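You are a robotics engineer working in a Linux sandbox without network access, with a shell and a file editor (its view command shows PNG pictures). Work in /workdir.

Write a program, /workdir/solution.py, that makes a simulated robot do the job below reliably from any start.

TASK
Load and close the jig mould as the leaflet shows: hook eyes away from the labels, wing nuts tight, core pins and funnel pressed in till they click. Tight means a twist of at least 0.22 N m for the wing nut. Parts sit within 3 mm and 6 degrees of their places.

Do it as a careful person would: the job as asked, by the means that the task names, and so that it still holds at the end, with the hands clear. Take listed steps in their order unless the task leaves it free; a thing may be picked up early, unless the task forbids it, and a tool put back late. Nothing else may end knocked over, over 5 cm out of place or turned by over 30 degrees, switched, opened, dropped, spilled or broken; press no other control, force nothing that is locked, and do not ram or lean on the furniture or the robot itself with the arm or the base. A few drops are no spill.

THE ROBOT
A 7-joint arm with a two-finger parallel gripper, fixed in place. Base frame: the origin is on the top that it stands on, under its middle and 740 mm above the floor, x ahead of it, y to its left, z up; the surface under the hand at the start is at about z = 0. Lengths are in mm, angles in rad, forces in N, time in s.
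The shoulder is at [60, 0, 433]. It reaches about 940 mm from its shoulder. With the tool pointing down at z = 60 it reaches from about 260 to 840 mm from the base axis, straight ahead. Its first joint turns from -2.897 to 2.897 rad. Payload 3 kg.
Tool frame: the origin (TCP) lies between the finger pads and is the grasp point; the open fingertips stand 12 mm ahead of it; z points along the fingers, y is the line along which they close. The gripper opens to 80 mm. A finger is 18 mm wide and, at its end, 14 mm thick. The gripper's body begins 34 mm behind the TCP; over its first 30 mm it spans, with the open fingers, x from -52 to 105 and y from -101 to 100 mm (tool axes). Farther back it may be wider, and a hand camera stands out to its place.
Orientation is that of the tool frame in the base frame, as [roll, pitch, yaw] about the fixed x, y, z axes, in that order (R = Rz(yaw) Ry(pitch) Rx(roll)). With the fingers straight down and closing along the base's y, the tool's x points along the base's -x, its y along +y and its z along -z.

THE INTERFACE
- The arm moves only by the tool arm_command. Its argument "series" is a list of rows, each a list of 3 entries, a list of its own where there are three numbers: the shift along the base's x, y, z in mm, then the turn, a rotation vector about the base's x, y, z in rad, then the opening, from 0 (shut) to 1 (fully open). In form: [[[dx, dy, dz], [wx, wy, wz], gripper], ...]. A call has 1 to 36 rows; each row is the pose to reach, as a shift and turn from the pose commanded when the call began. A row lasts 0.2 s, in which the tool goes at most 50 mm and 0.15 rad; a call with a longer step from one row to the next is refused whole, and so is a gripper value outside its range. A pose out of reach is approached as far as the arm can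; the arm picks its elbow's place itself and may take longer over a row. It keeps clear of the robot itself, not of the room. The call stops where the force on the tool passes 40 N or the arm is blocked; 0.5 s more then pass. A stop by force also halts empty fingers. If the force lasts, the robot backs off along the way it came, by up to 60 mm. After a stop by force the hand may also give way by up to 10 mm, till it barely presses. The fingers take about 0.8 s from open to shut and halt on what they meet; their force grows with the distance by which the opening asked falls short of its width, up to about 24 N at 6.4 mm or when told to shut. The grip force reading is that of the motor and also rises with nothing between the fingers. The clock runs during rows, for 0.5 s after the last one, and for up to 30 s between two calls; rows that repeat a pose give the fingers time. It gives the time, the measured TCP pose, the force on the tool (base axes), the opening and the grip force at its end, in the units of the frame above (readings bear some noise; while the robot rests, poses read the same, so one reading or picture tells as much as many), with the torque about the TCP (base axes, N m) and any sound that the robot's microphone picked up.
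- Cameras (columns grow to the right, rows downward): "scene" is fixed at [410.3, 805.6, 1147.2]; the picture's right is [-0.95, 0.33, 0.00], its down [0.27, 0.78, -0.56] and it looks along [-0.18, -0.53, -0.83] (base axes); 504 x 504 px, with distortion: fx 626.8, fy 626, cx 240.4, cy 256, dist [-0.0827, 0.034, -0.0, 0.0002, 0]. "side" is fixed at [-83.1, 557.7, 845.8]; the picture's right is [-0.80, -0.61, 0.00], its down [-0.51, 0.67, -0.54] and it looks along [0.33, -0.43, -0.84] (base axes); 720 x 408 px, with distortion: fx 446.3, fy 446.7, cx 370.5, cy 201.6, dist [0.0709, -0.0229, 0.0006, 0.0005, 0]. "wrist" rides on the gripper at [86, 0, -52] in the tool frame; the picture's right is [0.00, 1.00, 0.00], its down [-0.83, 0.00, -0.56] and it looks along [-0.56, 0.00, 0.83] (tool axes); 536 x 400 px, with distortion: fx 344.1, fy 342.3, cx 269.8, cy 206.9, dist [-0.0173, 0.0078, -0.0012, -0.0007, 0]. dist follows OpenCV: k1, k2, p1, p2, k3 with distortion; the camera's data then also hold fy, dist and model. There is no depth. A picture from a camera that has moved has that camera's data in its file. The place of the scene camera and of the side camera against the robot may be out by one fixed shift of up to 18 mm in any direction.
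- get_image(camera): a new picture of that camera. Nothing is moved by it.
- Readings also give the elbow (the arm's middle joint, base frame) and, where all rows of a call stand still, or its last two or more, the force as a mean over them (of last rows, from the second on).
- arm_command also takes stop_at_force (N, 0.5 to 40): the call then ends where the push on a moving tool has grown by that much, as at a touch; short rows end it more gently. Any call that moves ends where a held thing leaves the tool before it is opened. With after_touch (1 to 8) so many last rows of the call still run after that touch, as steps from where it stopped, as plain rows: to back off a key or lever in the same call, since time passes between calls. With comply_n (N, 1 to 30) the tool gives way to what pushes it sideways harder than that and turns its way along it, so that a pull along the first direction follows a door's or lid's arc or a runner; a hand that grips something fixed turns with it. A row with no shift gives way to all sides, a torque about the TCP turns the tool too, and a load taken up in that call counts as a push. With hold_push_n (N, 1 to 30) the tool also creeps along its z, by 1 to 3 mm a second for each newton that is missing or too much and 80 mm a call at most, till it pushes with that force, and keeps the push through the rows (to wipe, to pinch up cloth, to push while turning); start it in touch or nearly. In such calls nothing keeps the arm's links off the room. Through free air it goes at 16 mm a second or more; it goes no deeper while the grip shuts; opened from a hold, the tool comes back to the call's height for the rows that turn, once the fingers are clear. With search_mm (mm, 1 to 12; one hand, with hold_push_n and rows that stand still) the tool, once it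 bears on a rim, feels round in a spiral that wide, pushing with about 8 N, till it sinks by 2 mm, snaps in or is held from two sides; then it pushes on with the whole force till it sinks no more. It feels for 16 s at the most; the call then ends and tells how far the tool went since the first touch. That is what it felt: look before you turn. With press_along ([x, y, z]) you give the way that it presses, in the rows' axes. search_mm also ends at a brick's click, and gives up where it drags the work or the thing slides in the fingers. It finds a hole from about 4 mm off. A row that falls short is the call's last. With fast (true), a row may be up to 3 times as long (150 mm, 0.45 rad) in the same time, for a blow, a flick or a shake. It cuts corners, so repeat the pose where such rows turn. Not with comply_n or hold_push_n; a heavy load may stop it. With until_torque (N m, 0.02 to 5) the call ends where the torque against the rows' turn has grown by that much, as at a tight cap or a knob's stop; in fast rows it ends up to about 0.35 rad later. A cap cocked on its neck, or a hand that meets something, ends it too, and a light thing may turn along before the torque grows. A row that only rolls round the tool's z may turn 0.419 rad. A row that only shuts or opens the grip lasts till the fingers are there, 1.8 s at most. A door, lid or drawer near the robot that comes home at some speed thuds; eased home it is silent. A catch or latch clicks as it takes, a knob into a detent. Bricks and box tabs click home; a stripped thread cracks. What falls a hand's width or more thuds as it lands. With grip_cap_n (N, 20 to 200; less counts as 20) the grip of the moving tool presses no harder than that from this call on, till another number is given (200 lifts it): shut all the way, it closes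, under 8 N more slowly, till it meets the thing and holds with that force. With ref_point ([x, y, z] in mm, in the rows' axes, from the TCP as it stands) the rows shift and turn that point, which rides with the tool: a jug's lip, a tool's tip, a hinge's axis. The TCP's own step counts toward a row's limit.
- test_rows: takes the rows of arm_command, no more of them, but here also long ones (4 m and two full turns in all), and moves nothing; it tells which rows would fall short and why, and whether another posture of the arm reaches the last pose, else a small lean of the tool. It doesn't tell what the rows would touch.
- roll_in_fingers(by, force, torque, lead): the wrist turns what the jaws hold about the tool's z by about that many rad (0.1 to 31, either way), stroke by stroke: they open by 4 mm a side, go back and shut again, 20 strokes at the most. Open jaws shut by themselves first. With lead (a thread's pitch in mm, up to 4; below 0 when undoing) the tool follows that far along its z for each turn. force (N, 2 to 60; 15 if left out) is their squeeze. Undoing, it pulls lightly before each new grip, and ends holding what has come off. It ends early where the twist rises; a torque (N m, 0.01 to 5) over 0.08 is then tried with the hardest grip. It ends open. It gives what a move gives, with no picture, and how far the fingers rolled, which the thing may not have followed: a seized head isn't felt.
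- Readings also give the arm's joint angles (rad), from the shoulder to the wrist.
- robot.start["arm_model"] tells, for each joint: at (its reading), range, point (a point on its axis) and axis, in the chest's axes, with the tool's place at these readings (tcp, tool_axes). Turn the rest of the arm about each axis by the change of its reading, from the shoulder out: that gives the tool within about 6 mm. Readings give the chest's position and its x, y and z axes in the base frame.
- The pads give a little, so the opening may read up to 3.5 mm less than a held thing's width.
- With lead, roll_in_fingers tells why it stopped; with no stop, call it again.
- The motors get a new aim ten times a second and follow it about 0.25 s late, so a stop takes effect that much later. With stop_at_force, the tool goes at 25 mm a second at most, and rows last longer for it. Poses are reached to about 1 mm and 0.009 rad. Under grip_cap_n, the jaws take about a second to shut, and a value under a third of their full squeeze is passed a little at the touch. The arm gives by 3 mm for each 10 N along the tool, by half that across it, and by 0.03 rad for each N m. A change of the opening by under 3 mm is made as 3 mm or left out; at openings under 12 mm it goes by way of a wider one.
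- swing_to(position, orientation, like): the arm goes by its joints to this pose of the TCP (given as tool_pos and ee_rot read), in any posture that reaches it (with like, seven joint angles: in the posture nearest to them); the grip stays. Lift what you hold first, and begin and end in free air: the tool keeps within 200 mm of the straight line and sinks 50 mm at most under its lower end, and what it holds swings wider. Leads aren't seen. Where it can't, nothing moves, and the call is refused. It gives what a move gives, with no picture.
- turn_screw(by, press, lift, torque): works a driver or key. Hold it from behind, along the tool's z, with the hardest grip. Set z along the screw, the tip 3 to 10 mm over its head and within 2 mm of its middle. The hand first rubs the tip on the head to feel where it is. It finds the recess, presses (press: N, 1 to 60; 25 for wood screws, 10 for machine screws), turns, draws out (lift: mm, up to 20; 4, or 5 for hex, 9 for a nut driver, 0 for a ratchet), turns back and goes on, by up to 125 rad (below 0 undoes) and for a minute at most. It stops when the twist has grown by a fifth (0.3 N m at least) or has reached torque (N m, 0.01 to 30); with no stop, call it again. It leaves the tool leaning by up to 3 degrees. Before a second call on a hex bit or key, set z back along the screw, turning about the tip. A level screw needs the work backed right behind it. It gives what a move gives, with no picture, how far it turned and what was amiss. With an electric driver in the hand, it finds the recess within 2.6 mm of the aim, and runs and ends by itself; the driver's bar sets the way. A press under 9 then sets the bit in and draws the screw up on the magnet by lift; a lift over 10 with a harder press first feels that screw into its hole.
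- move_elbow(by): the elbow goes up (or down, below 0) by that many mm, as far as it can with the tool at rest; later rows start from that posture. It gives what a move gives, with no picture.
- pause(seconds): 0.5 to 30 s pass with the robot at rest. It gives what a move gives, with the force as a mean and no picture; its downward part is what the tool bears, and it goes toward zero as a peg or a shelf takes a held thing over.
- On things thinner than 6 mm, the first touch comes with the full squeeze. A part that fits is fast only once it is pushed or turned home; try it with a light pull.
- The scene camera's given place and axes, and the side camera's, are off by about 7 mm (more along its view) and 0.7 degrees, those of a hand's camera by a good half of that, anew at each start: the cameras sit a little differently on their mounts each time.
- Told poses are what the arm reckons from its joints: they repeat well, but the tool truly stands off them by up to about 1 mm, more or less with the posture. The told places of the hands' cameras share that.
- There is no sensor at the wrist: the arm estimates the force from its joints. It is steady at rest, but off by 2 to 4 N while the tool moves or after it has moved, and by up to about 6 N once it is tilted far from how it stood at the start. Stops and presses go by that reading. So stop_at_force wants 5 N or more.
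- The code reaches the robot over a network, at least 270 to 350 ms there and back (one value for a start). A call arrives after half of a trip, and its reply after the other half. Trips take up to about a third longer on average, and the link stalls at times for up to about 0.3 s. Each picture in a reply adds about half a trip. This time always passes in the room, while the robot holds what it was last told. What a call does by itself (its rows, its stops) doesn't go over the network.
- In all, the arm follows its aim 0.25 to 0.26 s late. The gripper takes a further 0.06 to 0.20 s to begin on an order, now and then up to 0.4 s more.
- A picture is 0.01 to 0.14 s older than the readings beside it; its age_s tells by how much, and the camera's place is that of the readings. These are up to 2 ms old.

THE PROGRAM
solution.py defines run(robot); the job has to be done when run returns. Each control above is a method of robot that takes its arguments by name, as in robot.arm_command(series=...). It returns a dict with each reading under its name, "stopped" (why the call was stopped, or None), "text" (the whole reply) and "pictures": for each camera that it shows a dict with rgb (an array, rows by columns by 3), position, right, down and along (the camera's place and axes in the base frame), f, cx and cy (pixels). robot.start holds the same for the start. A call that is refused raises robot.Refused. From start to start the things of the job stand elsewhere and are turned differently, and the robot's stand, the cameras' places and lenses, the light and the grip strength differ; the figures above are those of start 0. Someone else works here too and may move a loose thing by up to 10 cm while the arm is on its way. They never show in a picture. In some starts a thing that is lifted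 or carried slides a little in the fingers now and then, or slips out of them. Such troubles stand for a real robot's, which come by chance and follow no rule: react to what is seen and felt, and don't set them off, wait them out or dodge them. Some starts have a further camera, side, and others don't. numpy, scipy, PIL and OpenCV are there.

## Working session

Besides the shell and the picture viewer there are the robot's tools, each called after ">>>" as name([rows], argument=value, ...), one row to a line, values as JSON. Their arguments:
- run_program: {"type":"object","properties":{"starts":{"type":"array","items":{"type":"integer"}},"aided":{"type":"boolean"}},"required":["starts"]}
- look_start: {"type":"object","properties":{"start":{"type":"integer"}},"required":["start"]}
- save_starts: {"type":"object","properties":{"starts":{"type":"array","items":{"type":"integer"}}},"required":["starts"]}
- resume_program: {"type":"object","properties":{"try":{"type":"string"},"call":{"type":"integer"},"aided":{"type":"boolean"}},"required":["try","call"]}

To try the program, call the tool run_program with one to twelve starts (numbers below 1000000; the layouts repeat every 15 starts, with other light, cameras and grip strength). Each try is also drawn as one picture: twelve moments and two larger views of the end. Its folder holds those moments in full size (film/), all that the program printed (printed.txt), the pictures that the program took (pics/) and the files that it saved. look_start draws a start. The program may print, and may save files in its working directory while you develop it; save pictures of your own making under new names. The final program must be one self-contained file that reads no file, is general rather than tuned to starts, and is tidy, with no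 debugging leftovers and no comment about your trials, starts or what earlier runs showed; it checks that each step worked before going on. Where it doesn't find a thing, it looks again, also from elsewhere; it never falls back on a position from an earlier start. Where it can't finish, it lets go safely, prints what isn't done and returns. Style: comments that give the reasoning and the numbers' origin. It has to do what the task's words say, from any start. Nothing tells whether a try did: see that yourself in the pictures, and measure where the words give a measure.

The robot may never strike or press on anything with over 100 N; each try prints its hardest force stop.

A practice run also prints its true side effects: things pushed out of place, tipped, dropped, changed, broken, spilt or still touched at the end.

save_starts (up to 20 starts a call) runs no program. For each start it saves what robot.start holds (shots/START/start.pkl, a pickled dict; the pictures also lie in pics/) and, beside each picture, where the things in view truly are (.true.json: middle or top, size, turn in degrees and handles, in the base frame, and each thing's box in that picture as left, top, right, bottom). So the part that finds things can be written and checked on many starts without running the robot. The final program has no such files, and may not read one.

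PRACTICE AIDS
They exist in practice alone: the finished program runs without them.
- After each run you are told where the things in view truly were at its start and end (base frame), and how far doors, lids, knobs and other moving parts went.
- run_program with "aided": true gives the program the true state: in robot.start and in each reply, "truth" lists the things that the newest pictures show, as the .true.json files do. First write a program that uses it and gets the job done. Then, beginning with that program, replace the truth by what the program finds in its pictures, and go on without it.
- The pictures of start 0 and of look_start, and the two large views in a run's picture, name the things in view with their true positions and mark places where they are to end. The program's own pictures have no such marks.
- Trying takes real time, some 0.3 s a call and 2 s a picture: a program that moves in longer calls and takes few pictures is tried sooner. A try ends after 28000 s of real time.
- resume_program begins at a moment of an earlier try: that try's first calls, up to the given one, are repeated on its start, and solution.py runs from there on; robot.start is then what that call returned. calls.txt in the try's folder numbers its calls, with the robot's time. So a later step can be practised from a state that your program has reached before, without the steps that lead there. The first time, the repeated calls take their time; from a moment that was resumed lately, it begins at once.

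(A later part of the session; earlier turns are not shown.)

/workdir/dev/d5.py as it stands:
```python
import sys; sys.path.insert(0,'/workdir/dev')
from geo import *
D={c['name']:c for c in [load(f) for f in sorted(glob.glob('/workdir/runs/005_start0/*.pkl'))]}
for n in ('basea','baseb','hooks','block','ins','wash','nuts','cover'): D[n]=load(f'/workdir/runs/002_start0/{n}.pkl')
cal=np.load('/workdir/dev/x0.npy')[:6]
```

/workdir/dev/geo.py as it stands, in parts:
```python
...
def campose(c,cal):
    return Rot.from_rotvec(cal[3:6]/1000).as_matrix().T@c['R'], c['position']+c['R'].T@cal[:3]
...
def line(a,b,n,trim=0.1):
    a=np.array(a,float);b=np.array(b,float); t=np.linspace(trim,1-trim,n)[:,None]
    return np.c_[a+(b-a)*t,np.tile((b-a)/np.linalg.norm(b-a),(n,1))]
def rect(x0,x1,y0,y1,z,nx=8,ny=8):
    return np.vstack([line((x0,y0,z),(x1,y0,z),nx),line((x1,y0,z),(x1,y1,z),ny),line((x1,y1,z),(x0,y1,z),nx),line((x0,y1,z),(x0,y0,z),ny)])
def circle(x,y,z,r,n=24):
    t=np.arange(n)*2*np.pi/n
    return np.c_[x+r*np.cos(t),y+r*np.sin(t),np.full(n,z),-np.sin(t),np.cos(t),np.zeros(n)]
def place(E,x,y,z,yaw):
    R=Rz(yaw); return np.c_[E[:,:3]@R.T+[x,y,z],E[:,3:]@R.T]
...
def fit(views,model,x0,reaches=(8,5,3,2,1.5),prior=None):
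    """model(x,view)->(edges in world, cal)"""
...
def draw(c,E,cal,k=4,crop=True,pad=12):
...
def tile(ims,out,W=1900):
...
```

View /workdir/view/m1.png

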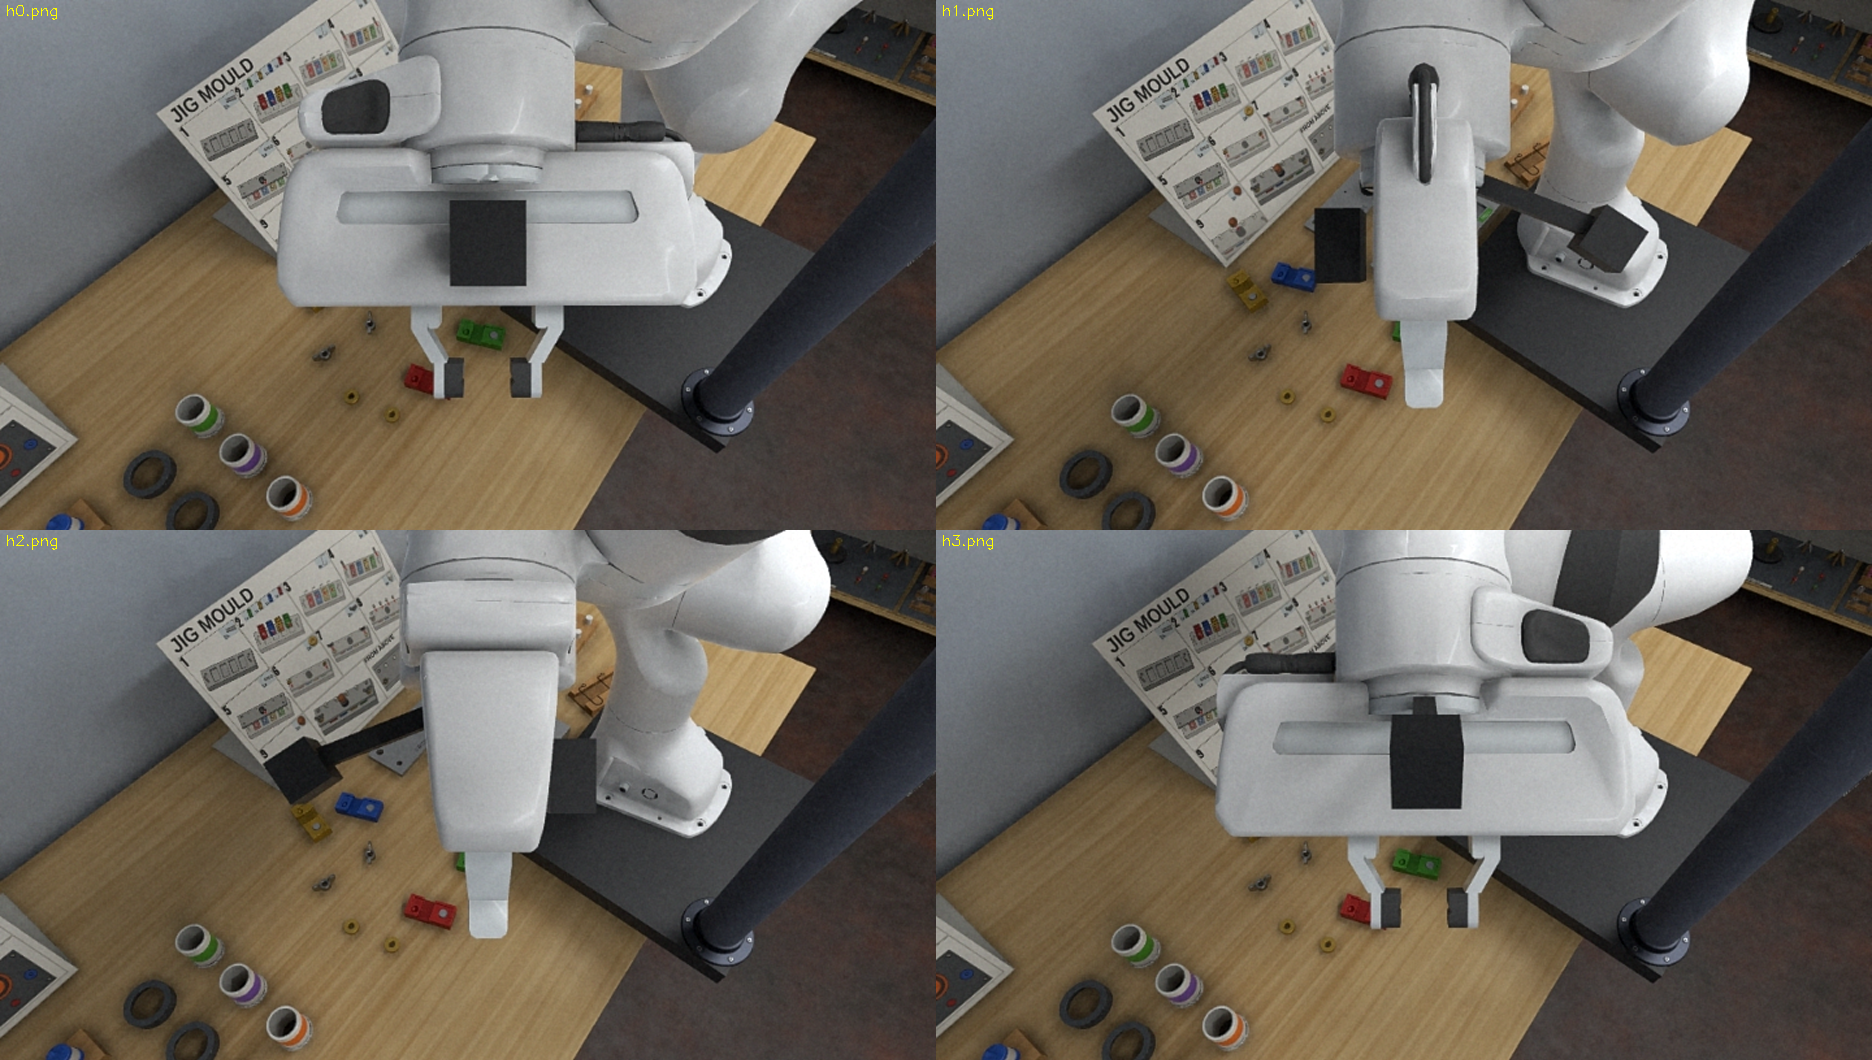

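View /workdir/view/m2.png

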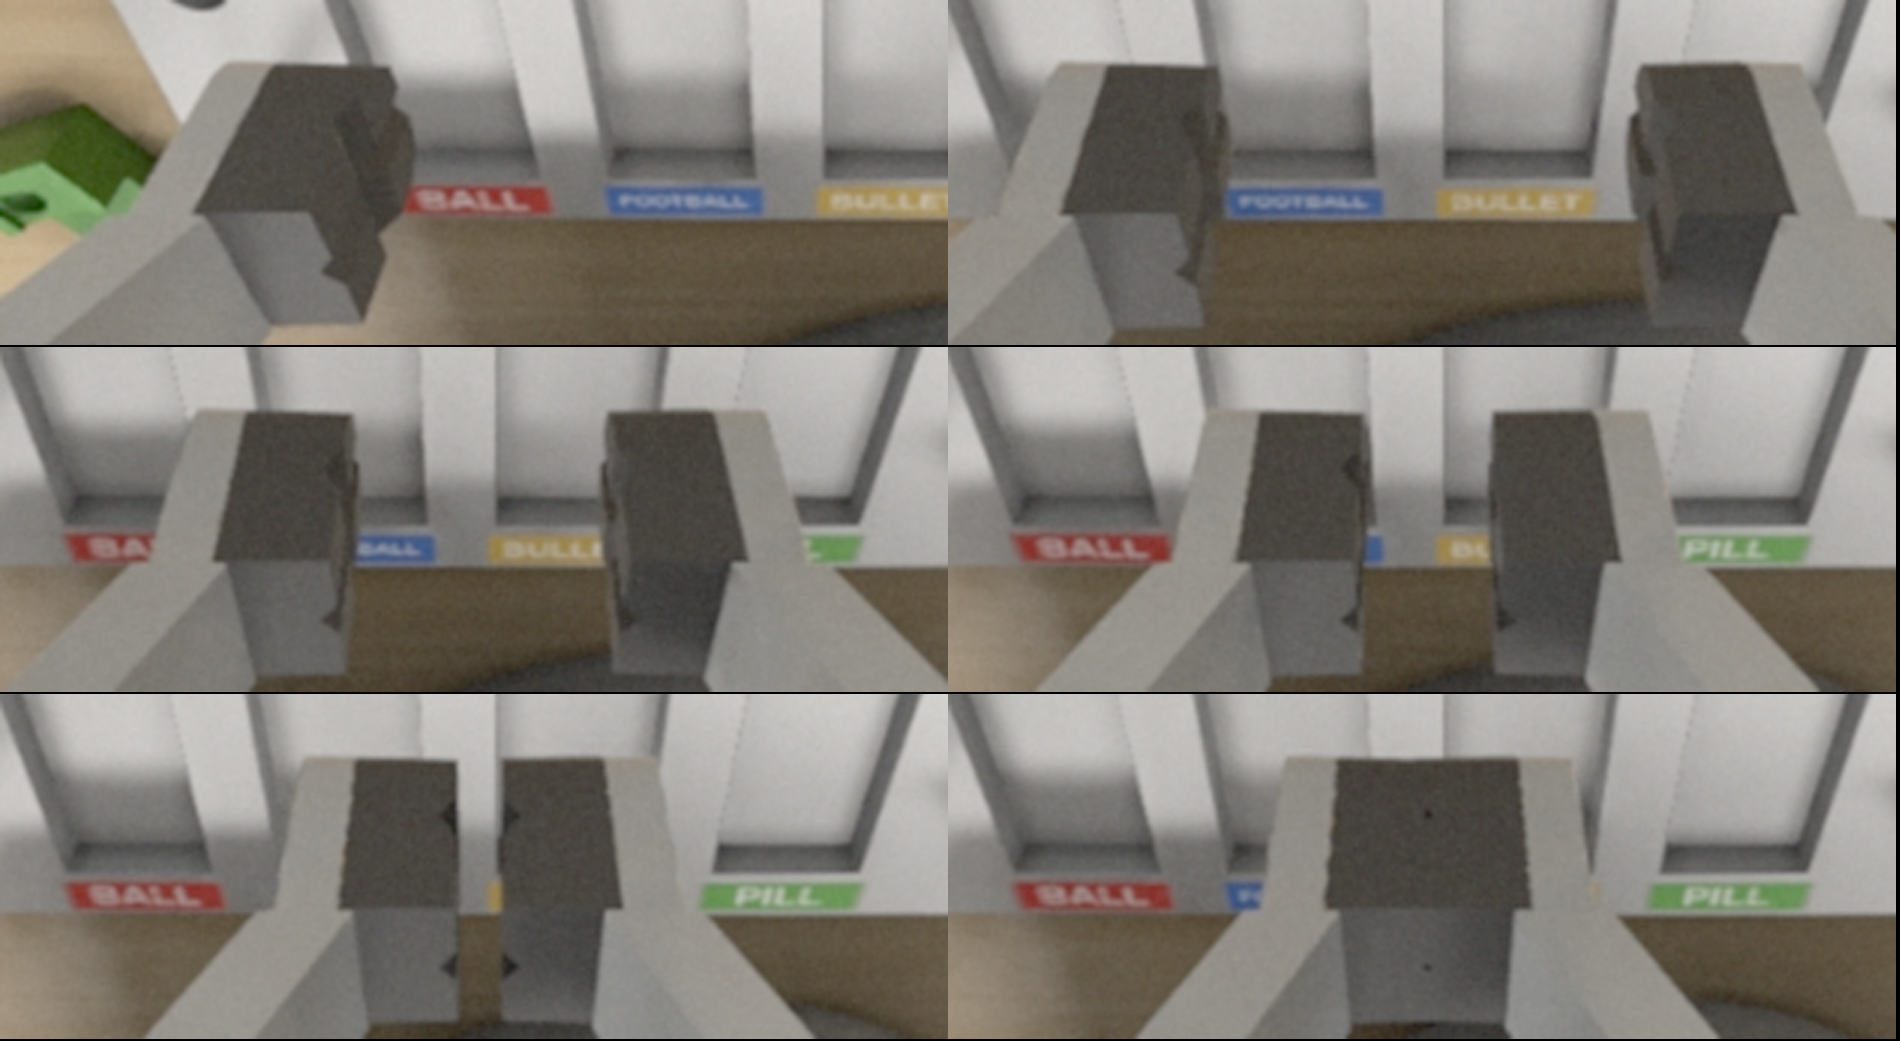

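```bash
cd /workdir; cat > dev/fit2.py <<'EOF'
import sys; sys.path.insert(0,'/workdir/dev')
from d5 import *
r=np.radians
ims=[]
def sil(c,x,y,z0,z1,rad,n=5):
    p=campose(c,cal)[1]; d=np.array([x,y])-p[:2]; L=np.linalg.norm(d); d/=L; s=rad/L; out=[]
    for sg in(-1,1):
        o=rad*(-s*d+sg*np.sqrt(1-s*s)*np.array([-d[1],d[0]])); out.append(line((x+o[0],y+o[1],z0),(x+o[0],y+o[1],z1),n))
    return np.vstack(out)
def facing(c,E,x,y,sg=1):
    p=campose(c,cal)[1]; return E[sg*((E[:,:2]-[x,y])*(p[:2]-E[:,:2])).sum(1)>0]
def run(name,names,f,x0,reaches=(6,4,3,2,1.5),show=2,k=4,sd=None):
    V=[D[n] for n in names]; n0=len(x0)
    for i,c in enumerate(V): c['i']=i
    def model(x,c): return f(x[:n0],c),cal+np.r_[x[n0+3*c['i']:n0+3*c['i']+3],0,0,0]
    x=fit(V,model,np.r_[x0,np.zeros(3*len(V))],reaches,prior=lambda x:np.r_[x[n0:]*1.0,(x[:n0]-x0)*0.05])
    print(name,x[:n0])
    for c in V[:show]: ims.append(draw(c,*model(x,c),k))
    return x[:n0]
if __name__=='__main__':
  def cover(x,c):
    E=[rect(-130,130,-x[4],x[4],0,16,6)]+[circle(s*x[5],x[6],0,x[7]) for s in(-1,1)]+[circle(s*x[8],x[9],0,x[10]) for s in(-1,1)]+[circle((k-1.5)*48+x[11],x[12],0,x[13],10) for k in range(4)]+[circle(x[14],x[15],x[16],x[17]),circle(x[14],x[15],x[16],x[18])]
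    return place(np.vstack(E),x[0],x[1],x[2],r(x[3]))
  run('cover',['cv2','cv0','cv1','cv3','cover'],cover,[421,62,12,-87,38,113,24,6.5,113,-18,5,-4,22,2.2,0,-6,20,15,6],k=3)
  def ins(x,c):
    w,L,a,b,rw,r0,r1,py,pr,pz=x[4:]
    E=[line((-w,L,0),(w,L,0),8),line((-w,-L,0),(w,-L,0),8)]+[line((s*w,y0,0),(s*w,y1,0),8) for s in(-1,1) for y0,y1 in((-L,a),(b,L))]+[line((s*rw,y0,0),(s*rw,y1,0),6) for s in(-1,1) for y0,y1 in((r0,a),(b,r1))]
    E+=[line((-rw,y,0),(rw,y,0),6) for y in(r0,r1)]+[line((s*rw,y,0),(s*w,y,0),2,0.35) for s in(-1,1) for y in(a,b)]+[circle(0,py,pz,pr)]
    return place(np.vstack(E),x[0],x[1],x[2],r(x[3]))
  run('ins',['in0','in1','in2','in3','in4','ins'],ins,[388,281,18,-69,16,36,-3,15,11.5,-31.5,29,-20,6,0],(4,3,2,1.5),4)
  run('ins',['ws2','wash','pl0','pl1'],ins,[176,350,18,-70,16,36,-3,15,11.5,-31.5,29,-20,6,0],(4,3,2,1.5),1)
  def wash(x,c): return np.vstack([circle(x[0],x[1],x[2],x[3]),circle(x[0],x[1],x[2],x[4])])
  run('washer',['ws0','ws1','ws2','wash'],wash,[190,421,8,10.5,4.5],(4,3,2,1.5),3)
  def stud(x,c): return np.vstack([circle(x[0],x[1],x[2],x[3]),sil(c,x[0],x[1],28,45,x[4]),sil(c,x[0],x[1],50,61,x[5])])
  run('stud',['b20','b21','b30','basea','pl0'],stud,[227,178,63,3.5,3.8,4],(4,3,2,1.5),4,6)
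  run('stud',['b00','b01','b32','baseb'],stud,[227,-48,63,3.5,3.8,4],(4,3,2,1.5),3,6)
  tile(ims,'/workdir/view/m1.png')
EOF
time python3 dev/fit2.py
```

```text
n [227, 209, 201, 225, 227] mad [0.11 0.11 0.14 0.11 0.1 ]
cover [420.96  61.42  10.08 -86.83  38.09 112.95  24.02   6.26 112.97 -19.96   4.67  -4.95  23.18   1.95   0.02 -10.02  21.07  15.94   6.23]
n [116, 116, 116, 113, 114, 116] mad [0.08 0.1  0.12 0.1  0.09 0.1 ]
ins [388.27 280.57  17.75 -68.72  16.04  36.05  -2.97  14.88  11.68 -31.66  29.19 -20.05   5.69   0.12]
n [113, 116, 114, 83] mad [0.09 0.1  0.12 0.14]
ins [176.04 349.6   17.45 -69.87  15.94  36.02  -3.15  14.98  11.87 -32.05  29.26 -20.08   5.69   0.29]
n [48, 47, 48, 48] mad [0.24 0.12 0.34 0.17]
washer [189.74 420.63   7.3   10.89   4.4 ]
n [44, 44, 36, 38, 44] mad [0.18 0.19 0.55 0.34 0.15]
stud [225.18 177.35  63.35   3.05   3.5    3.3 ]
n [40, 34, 36, 31] mad [0.36 0.27 0.12 0.33]
stud [225.65 -48.64  62.98   3.88   3.87   3.95]
real	0m13.090s
user	0m17.877s
sys	0m1.371s
```

View /workdir/view/m1.png

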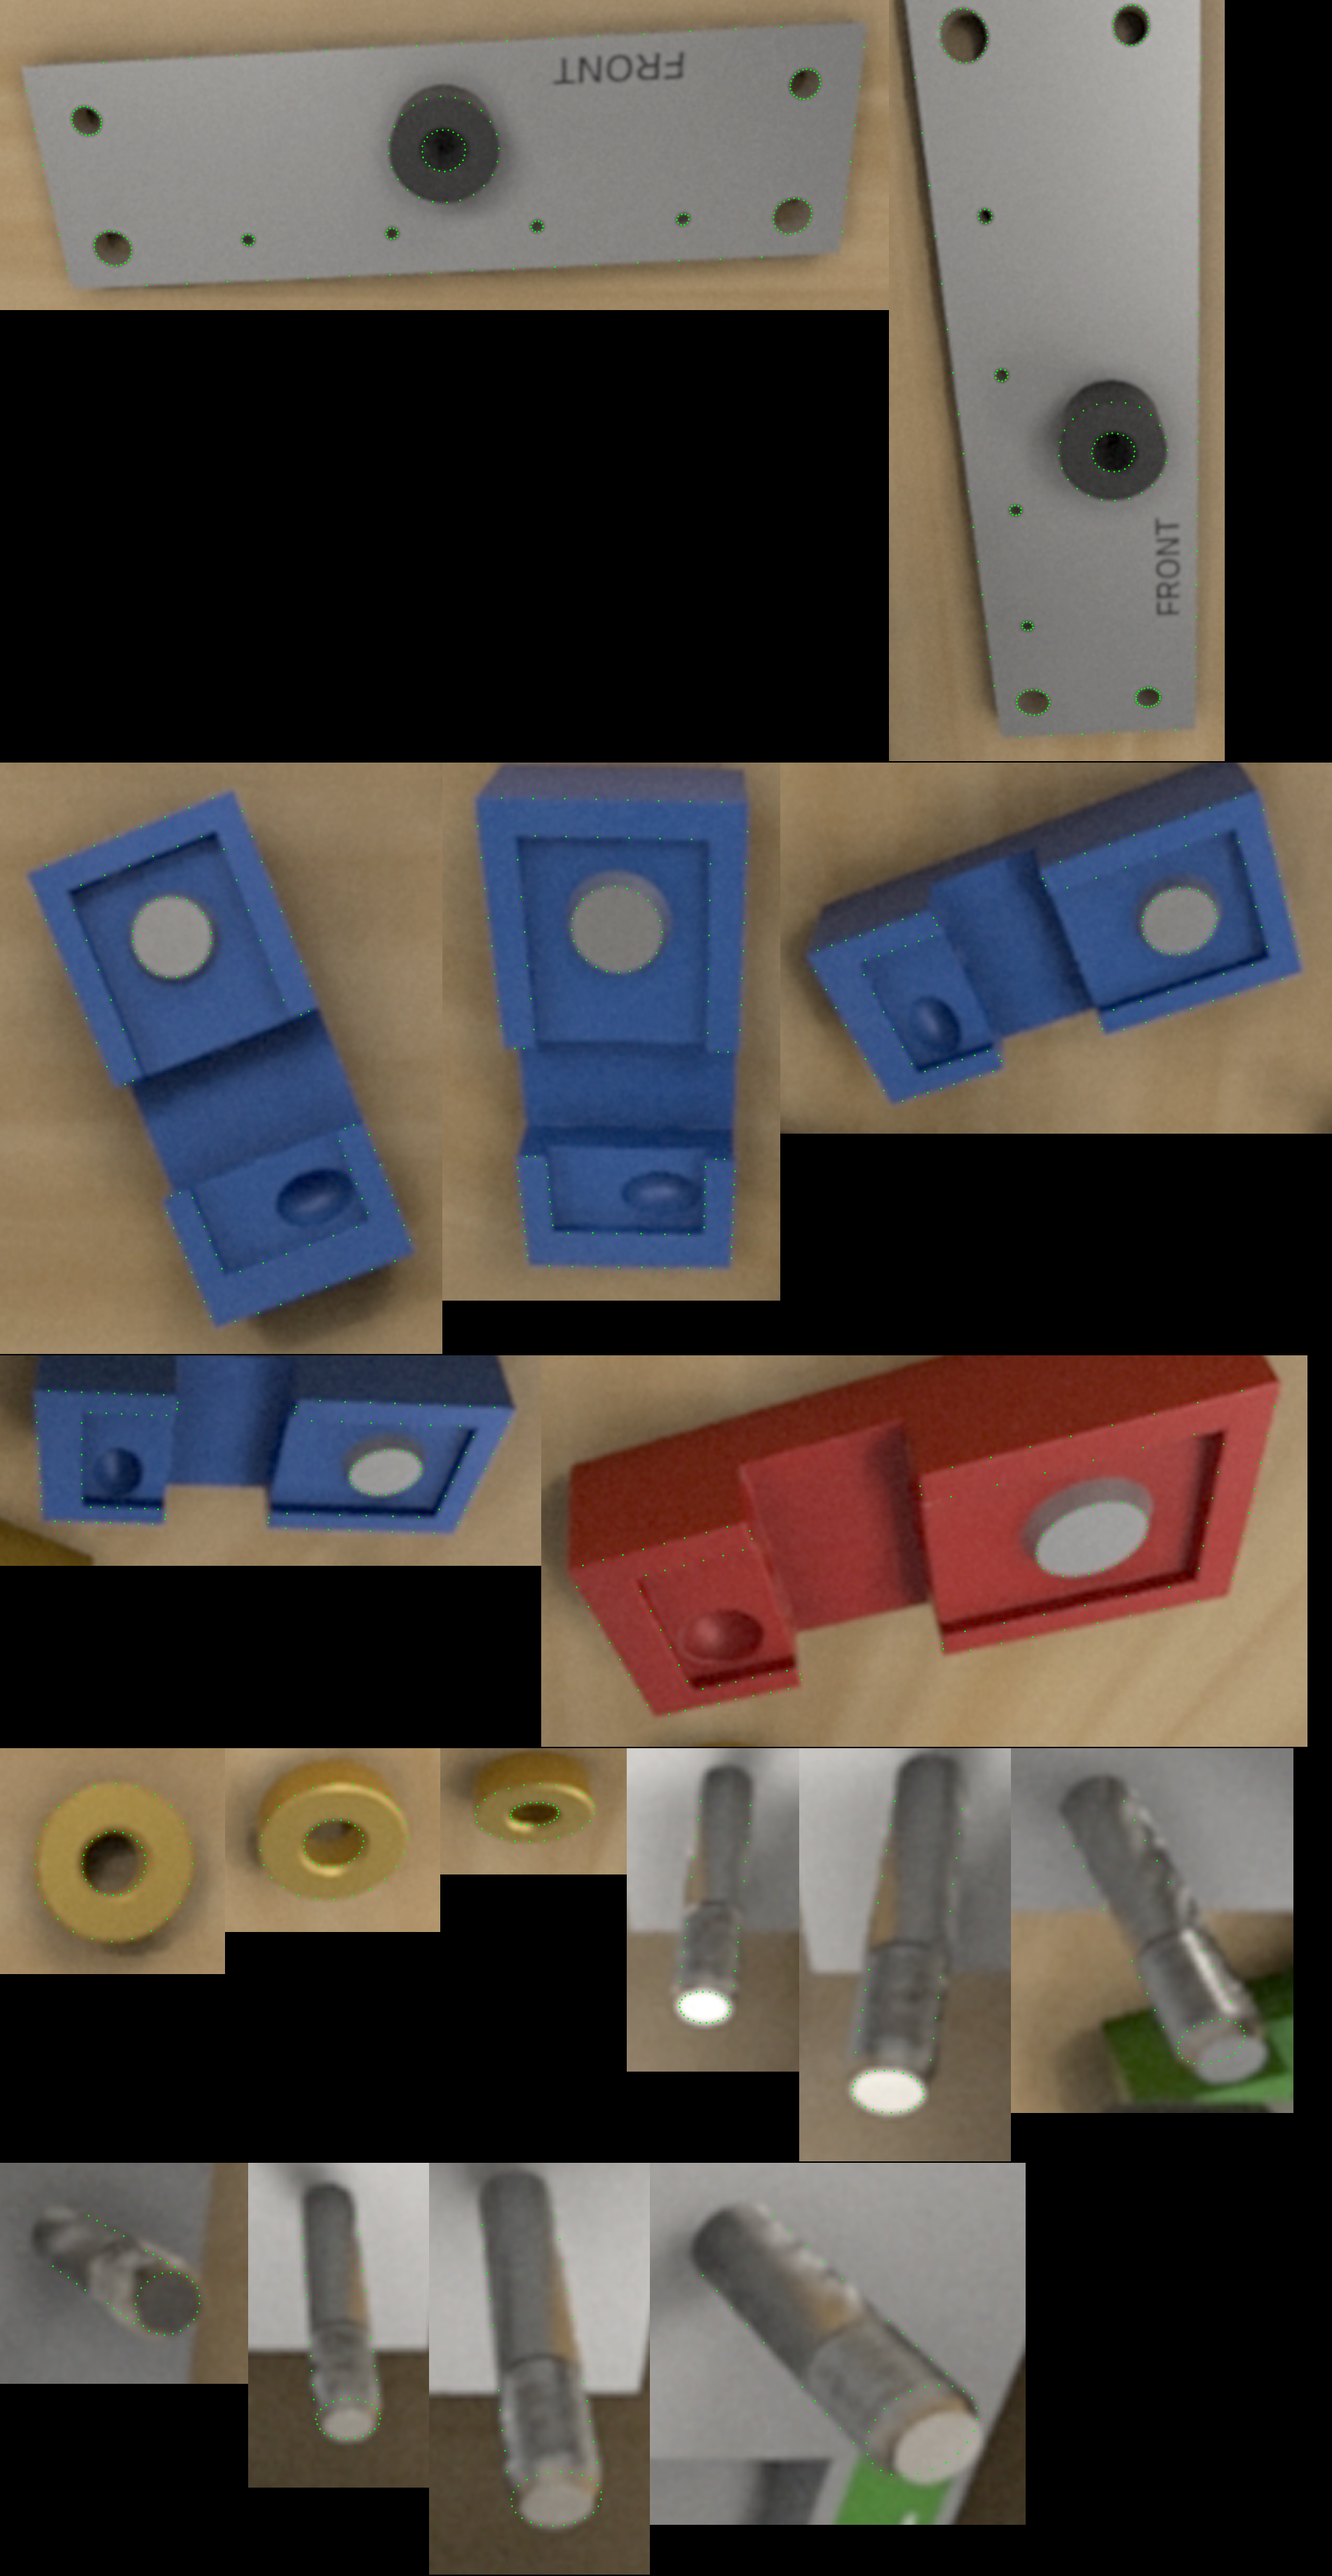

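```bash
cd /workdir; ls; ls dev; cat dev/base0.py; cat dev/geo.py
```

```text
dev
pics
runs
shots
solution.py
start0
view
base0.py
cam.py
d5.py
fit2.py
fitbase.py
fitbase2.py
geo.py
kin.py
mont.py
x0.npy
x1.npy
import numpy as np, cv2, json, pickle, time
from scipy.spatial.transform import Rotation as Rot
def down(yaw=0.0, lean=0.0):
    """tool pointing down; yaw 0 = tool x along base -x. lean>0 tips the fingers toward the camera side"""
    R0=np.array([[-1,0,0],[0,1,0],[0,0,-1.0]])
    return Rot.from_euler('z',yaw).as_matrix()@R0@Rot.from_euler('y',lean).as_matrix()
class Arm:
    def __init__(s,robot):
        s.r=robot; s.last=robot.start; s.g=1.0; s.n=0
    @property
    def p(s): return np.array(s.last['tool_pos'],float)
    @property
    def R(s): return Rot.from_euler('xyz',s.last['ee_rot']).as_matrix()
    def rows(s,p,R,g=None,step=45,rstep=0.14):
        g=s.g if g is None else g
        d=np.array(p,float)-s.p; w=Rot.from_matrix(R@s.R.T).as_rotvec()
        n=int(max(1,np.ceil(np.linalg.norm(d)/step),np.ceil(np.linalg.norm(w)/rstep)))
        return [[list(map(float,d*k/n)),list(map(float,w*k/n)),float(g)] for k in range(1,n+1)]
    def go(s,p,R,g=None,step=45,**kw):
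        rows=s.rows(p,R,g,step)
        if g is not None: s.g=g
        t=time.time()
        s.last=s.r.arm_command(series=rows[:36],**kw)
        print('go',np.round(p,1),'->',s.last['tool_pos'],'err',np.round(s.p-p,1),np.round(Rot.from_matrix(s.R@R.T).as_rotvec(),4),s.last['stopped'],list(s.last.get('pictures',{})),'t',s.last['time_s'],round(time.time()-t,2), s.last['joint angles'])
        return s.last
    def shot(s,name,cam='wrist'):
        t=time.time()
        r=s.r.get_image(camera=cam)
        pickle.dump(r,open(f'{name}.pkl','wb'))
        cv2.imwrite(f'{name}.png',r['pictures'][cam]['rgb'][:,:,::-1])
        print('shot',name,round(time.time()-t,2),r.get('time_s'))
        return r
    def lookat(s,target,dist,yaw,lean):
        R=down(yaw,lean)
        cam=np.array(target)-dist*(R@np.array([-0.56,0,0.83]))
        return cam-R@np.array([86,0,-52.]),R
def rpy(R): return list(map(float,Rot.from_matrix(R).as_euler('xyz')))
def yawof(R): return np.arctan2(-R[0,1],R[1,1])
def _turn(s,p,yaw0,yaw1,l0,l1):
    """go by yaw/lean interpolation"""
    p0=s.p; R0=s.R; n=int(np.ceil(max(np.linalg.norm(p-p0)/40,(abs(yaw1-yaw0)+abs(l1-l0))/0.13,1)))
    rows=[[list(map(float,(p-p0)*k/n)),list(map(float,Rot.from_matrix(down(yaw0+(yaw1-yaw0)*k/n,l0+(l1-l0)*k/n)@R0.T).as_rotvec())),s.g] for k in range(1,n+1)]
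    s.last=s.r.arm_command(series=rows)
    print('turn',np.round(p),round(yaw1,2),round(l1,2),'err',np.round(np.linalg.norm(s.p-p),1),round(Rot.from_matrix(s.R@down(yaw1,l1).T).magnitude(),3),s.last['stopped'],s.last['time_s'],s.last['joint angles'])
def mv(s,p,yaw,lean=0):
    p=np.array(p,float)
    if not hasattr(s,'yaw'): s.yaw=0; s.lean=0
    m=int(np.ceil(max(abs(yaw-s.yaw)/2.5,1e-9))); p0=s.p; y0=s.yaw; l0=s.lean
    for k in range(1,m+1):
        y=y0+(yaw-y0)*k/m; l=l0+(lean-l0)*k/m
        _turn(s,p0+(p-p0)*k/m,s.yaw,y,s.lean,l); s.yaw=y; s.lean=l
Arm.mv=mv
def shot(s,name,cam='wrist'):
    r=s.r.get_image(camera=cam); c=r['pictures'][cam]
    c.update(tool_pos=s.last['tool_pos'],ee_rot=s.last['ee_rot'],q=s.last['joint angles'],width=s.last['width'])
    pickle.dump(c,open(f'{name}.pkl','wb')); cv2.imwrite(f'{name}.png',c['rgb'][:,:,::-1]); return r
Arm.shot=shot
def see(s,name,t,d,yaw,lean,hi=None):
    p,R=s.lookat(t,d,yaw,lean)
    if hi is not None:
        s.mv([s.p[0],s.p[1],max(hi,s.p[2])],s.yaw,s.lean); s.mv([p[0],p[1],max(hi,p[2])],yaw,lean)
    s.mv(p,yaw,lean); s.shot(name)
Arm.see=see
import numpy as np, cv2, pickle, glob
from scipy.spatial.transform import Rotation as Rot
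from scipy.optimize import least_squares
from scipy.ndimage import map_coordinates
np.set_printoptions(precision=2,suppress=True,linewidth=170)
def load(f):
    c=pickle.load(open(f,'rb'))
    if 'pictures' in c: c=c['pictures']['wrist']
    c['name']=f.split('/')[-1][:-4]
    c['R']=np.array([c['right'],c['down'],c['along']]); u,_,v=np.linalg.svd(c['R']); c['R']=u@v
    c['img']=cv2.GaussianBlur(c['rgb'].astype(np.float32),(0,0),0.6)
    return c
def campose(c,cal):
    return Rot.from_rotvec(cal[3:6]/1000).as_matrix().T@c['R'], c['position']+c['R'].T@cal[:3]
def proj(c,P,cal):
    R,p=campose(c,cal)
    X=(np.asarray(P,float)-p)@R.T; x=X[...,0]/X[...,2]; y=X[...,1]/X[...,2]; r=x*x+y*y
    k1,k2,p1,p2,k3=c['dist']; k=1+k1*r+k2*r*r+k3*r**3
    return np.stack([c['f']*(x*k+2*p1*x*y+p2*(r+2*x*x))+c['cx'],c['fy']*(y*k+p1*(r+2*y*y)+2*p2*x*y)+c['cy']],-1)
def ray(c,uv,cal):
    R,p=campose(c,cal)
    K=np.array([[c['f'],0,c['cx']],[0,c['fy'],c['cy']],[0,0,1]])
    n=cv2.undistortPoints(np.array(uv,float).reshape(-1,1,2),K,c['dist']).reshape(-1,2)
    d=np.c_[n,np.ones(len(n))]@R
    return p,d/np.linalg.norm(d,axis=1)[:,None]
def tri(obs,cal):
    A=np.zeros((3,3));b=np.zeros(3)
    for c,uv in obs:
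        p,d=ray(c,[uv],cal); M=np.eye(3)-np.outer(d[0],d[0]); A+=M;b+=M@p
    X=np.linalg.solve(A,b); return X,[np.round(proj(c,X,cal)-uv,1) for c,uv in obs]
def Rz(a): return Rot.from_euler('z',a).as_matrix()
def line(a,b,n,trim=0.1):
    a=np.array(a,float);b=np.array(b,float); t=np.linspace(trim,1-trim,n)[:,None]
    return np.c_[a+(b-a)*t,np.tile((b-a)/np.linalg.norm(b-a),(n,1))]
def rect(x0,x1,y0,y1,z,nx=8,ny=8):
    return np.vstack([line((x0,y0,z),(x1,y0,z),nx),line((x1,y0,z),(x1,y1,z),ny),line((x1,y1,z),(x0,y1,z),nx),line((x0,y1,z),(x0,y0,z),ny)])
def circle(x,y,z,r,n=24):
    t=np.arange(n)*2*np.pi/n
    return np.c_[x+r*np.cos(t),y+r*np.sin(t),np.full(n,z),-np.sin(t),np.cos(t),np.zeros(n)]
def place(E,x,y,z,yaw):
    R=Rz(yaw); return np.c_[E[:,:3]@R.T+[x,y,z],E[:,3:]@R.T]
def search(c,E,cal,reach,thr=3):
    uv=proj(c,E[:,:3],cal); t=proj(c,E[:,:3]+0.1*E[:,3:],cal)-uv; t/=np.linalg.norm(t,axis=1)[:,None]
    n=np.c_[-t[:,1],t[:,0]]
    s=np.arange(-reach-1,reach+1.01,0.5)
    g=(uv[:,None,None]+s[None,None,:,None]*n[:,None,None]+np.array([-1,0,1])[None,:,None,None]*t[:,None,None]).astype(np.float32)
    v=np.stack([map_coordinates(c['img'][...,k],[g[...,1],g[...,0]],order=1,mode='nearest') for k in range(3)],-1).mean(1)
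    d=np.linalg.norm(v[:,2:]-v[:,:-2],axis=2); s=s[1:-1]
    pk=(d[:,1:-1]>=d[:,:-2])&(d[:,1:-1]>=d[:,2:])
    k=np.argmax(d[:,1:-1]*pk*np.exp(-0.5*(s[1:-1]/reach)**2),1)+1; i=np.arange(len(k))
    a,b,cc=d[i,k-1],d[i,k],d[i,k+1]
    off=s[k]+0.5*np.clip(0.5*(a-cc)/np.minimum(a-2*b+cc,-1e-6),-.5,.5)
    ok=pk[i,k-1]&(b>thr)&(uv[:,0]>4)&(uv[:,0]<531)&(uv[:,1]>4)&(uv[:,1]<395)&~((uv[:,1]>298)&((uv[:,0]<145)|(uv[:,0]>395)))
    return uv+off[:,None]*n,n,ok
def fit(views,model,x0,reaches=(8,5,3,2,1.5),prior=None):
    """model(x,view)->(edges in world, cal)"""
    x=np.array(x0,float)
    for reach in reaches:
        obs=[]
        for c in views:
            E,cal=model(x,c); obs.append(search(c,E,cal,reach))
        def res(x,pr=True):
            out=[]
            for c,(uv,n,ok) in zip(views,obs):
                E,cal=model(x,c); out.append(((proj(c,E[:,:3],cal)-uv)*n).sum(1)[ok])
            if not pr: return out
            return np.concatenate(out+([prior(x)] if prior else []))
        s=least_squares(res,x,loss='cauchy',f_scale=max(0.3,reach/5),x_scale='jac',max_nfev=15); x=s.x
    r=res(x,False)
    print('n',[len(a) for a in r],'mad',np.array([np.median(abs(a)) if len(a) else 0 for a in r]))
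    return x
def draw(c,E,cal,k=4,crop=True,pad=12):
    uv=proj(c,E[:,:3],cal)
    im=cv2.resize(c['rgb'][:,:,::-1],None,fx=k,fy=k,interpolation=cv2.INTER_CUBIC)
    im=np.clip(255*(im/255.)**0.7,0,255).astype(np.uint8)
    for u,v in uv:
        if abs(u)<1e4 and abs(v)<1e4: cv2.circle(im,(int((u+.5)*k),int((v+.5)*k)),1,(0,255,0),-1)
    if crop:
        lo=np.clip(uv.min(0)-pad,0,[535,399])*k; hi=np.clip(uv.max(0)+pad,0,[535,399])*k
        im=im[int(lo[1]):int(hi[1])+1,int(lo[0]):int(hi[0])+1]
    return im
def tile(ims,out,W=1900):
    rows=[];cur=[];w=0
    for im in ims:
        im=im[:,:W]
        if w+im.shape[1]>W: rows.append(cur);cur=[];w=0
        cur.append(im);w+=im.shape[1]
    rows.append(cur); o=[]
    for r in rows:
        h=max(i.shape[0] for i in r); x=np.hstack([np.pad(i,((0,h-i.shape[0]),(0,0),(0,0))) for i in r]); o.append(np.pad(x,((0,2),(0,W-x.shape[1]),(0,0))))
    cv2.imwrite(out,np.vstack(o))
def ortho(c,cal,ctr,yaw,hx,hy,z,s=0.1,step=5,gamma=0.7):
    xs=np.arange(-hx,hx,s); ys=np.arange(hy,-hy,-s); X,Y=np.meshgrid(xs,ys)
    P=np.stack([X,Y,np.zeros_like(X)],-1)@Rz(yaw).T+[ctr[0],ctr[1],z]
    uv=proj(c,P,cal).astype(np.float32)
    im=cv2.remap(c['rgb'][:,:,::-1].copy(),uv[...,0],uv[...,1],cv2.INTER_CUBIC)
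    im=np.clip(255*(im/255.)**gamma,0,255).astype(np.uint8)
    for v in range(-200,201,step):
        for w in range(-200,201,step): cv2.circle(im,(int((v+hx)/s),int((hy-w)/s)),2 if v==0 or w==0 else 1,(0,255,255),-1)
    return im
```

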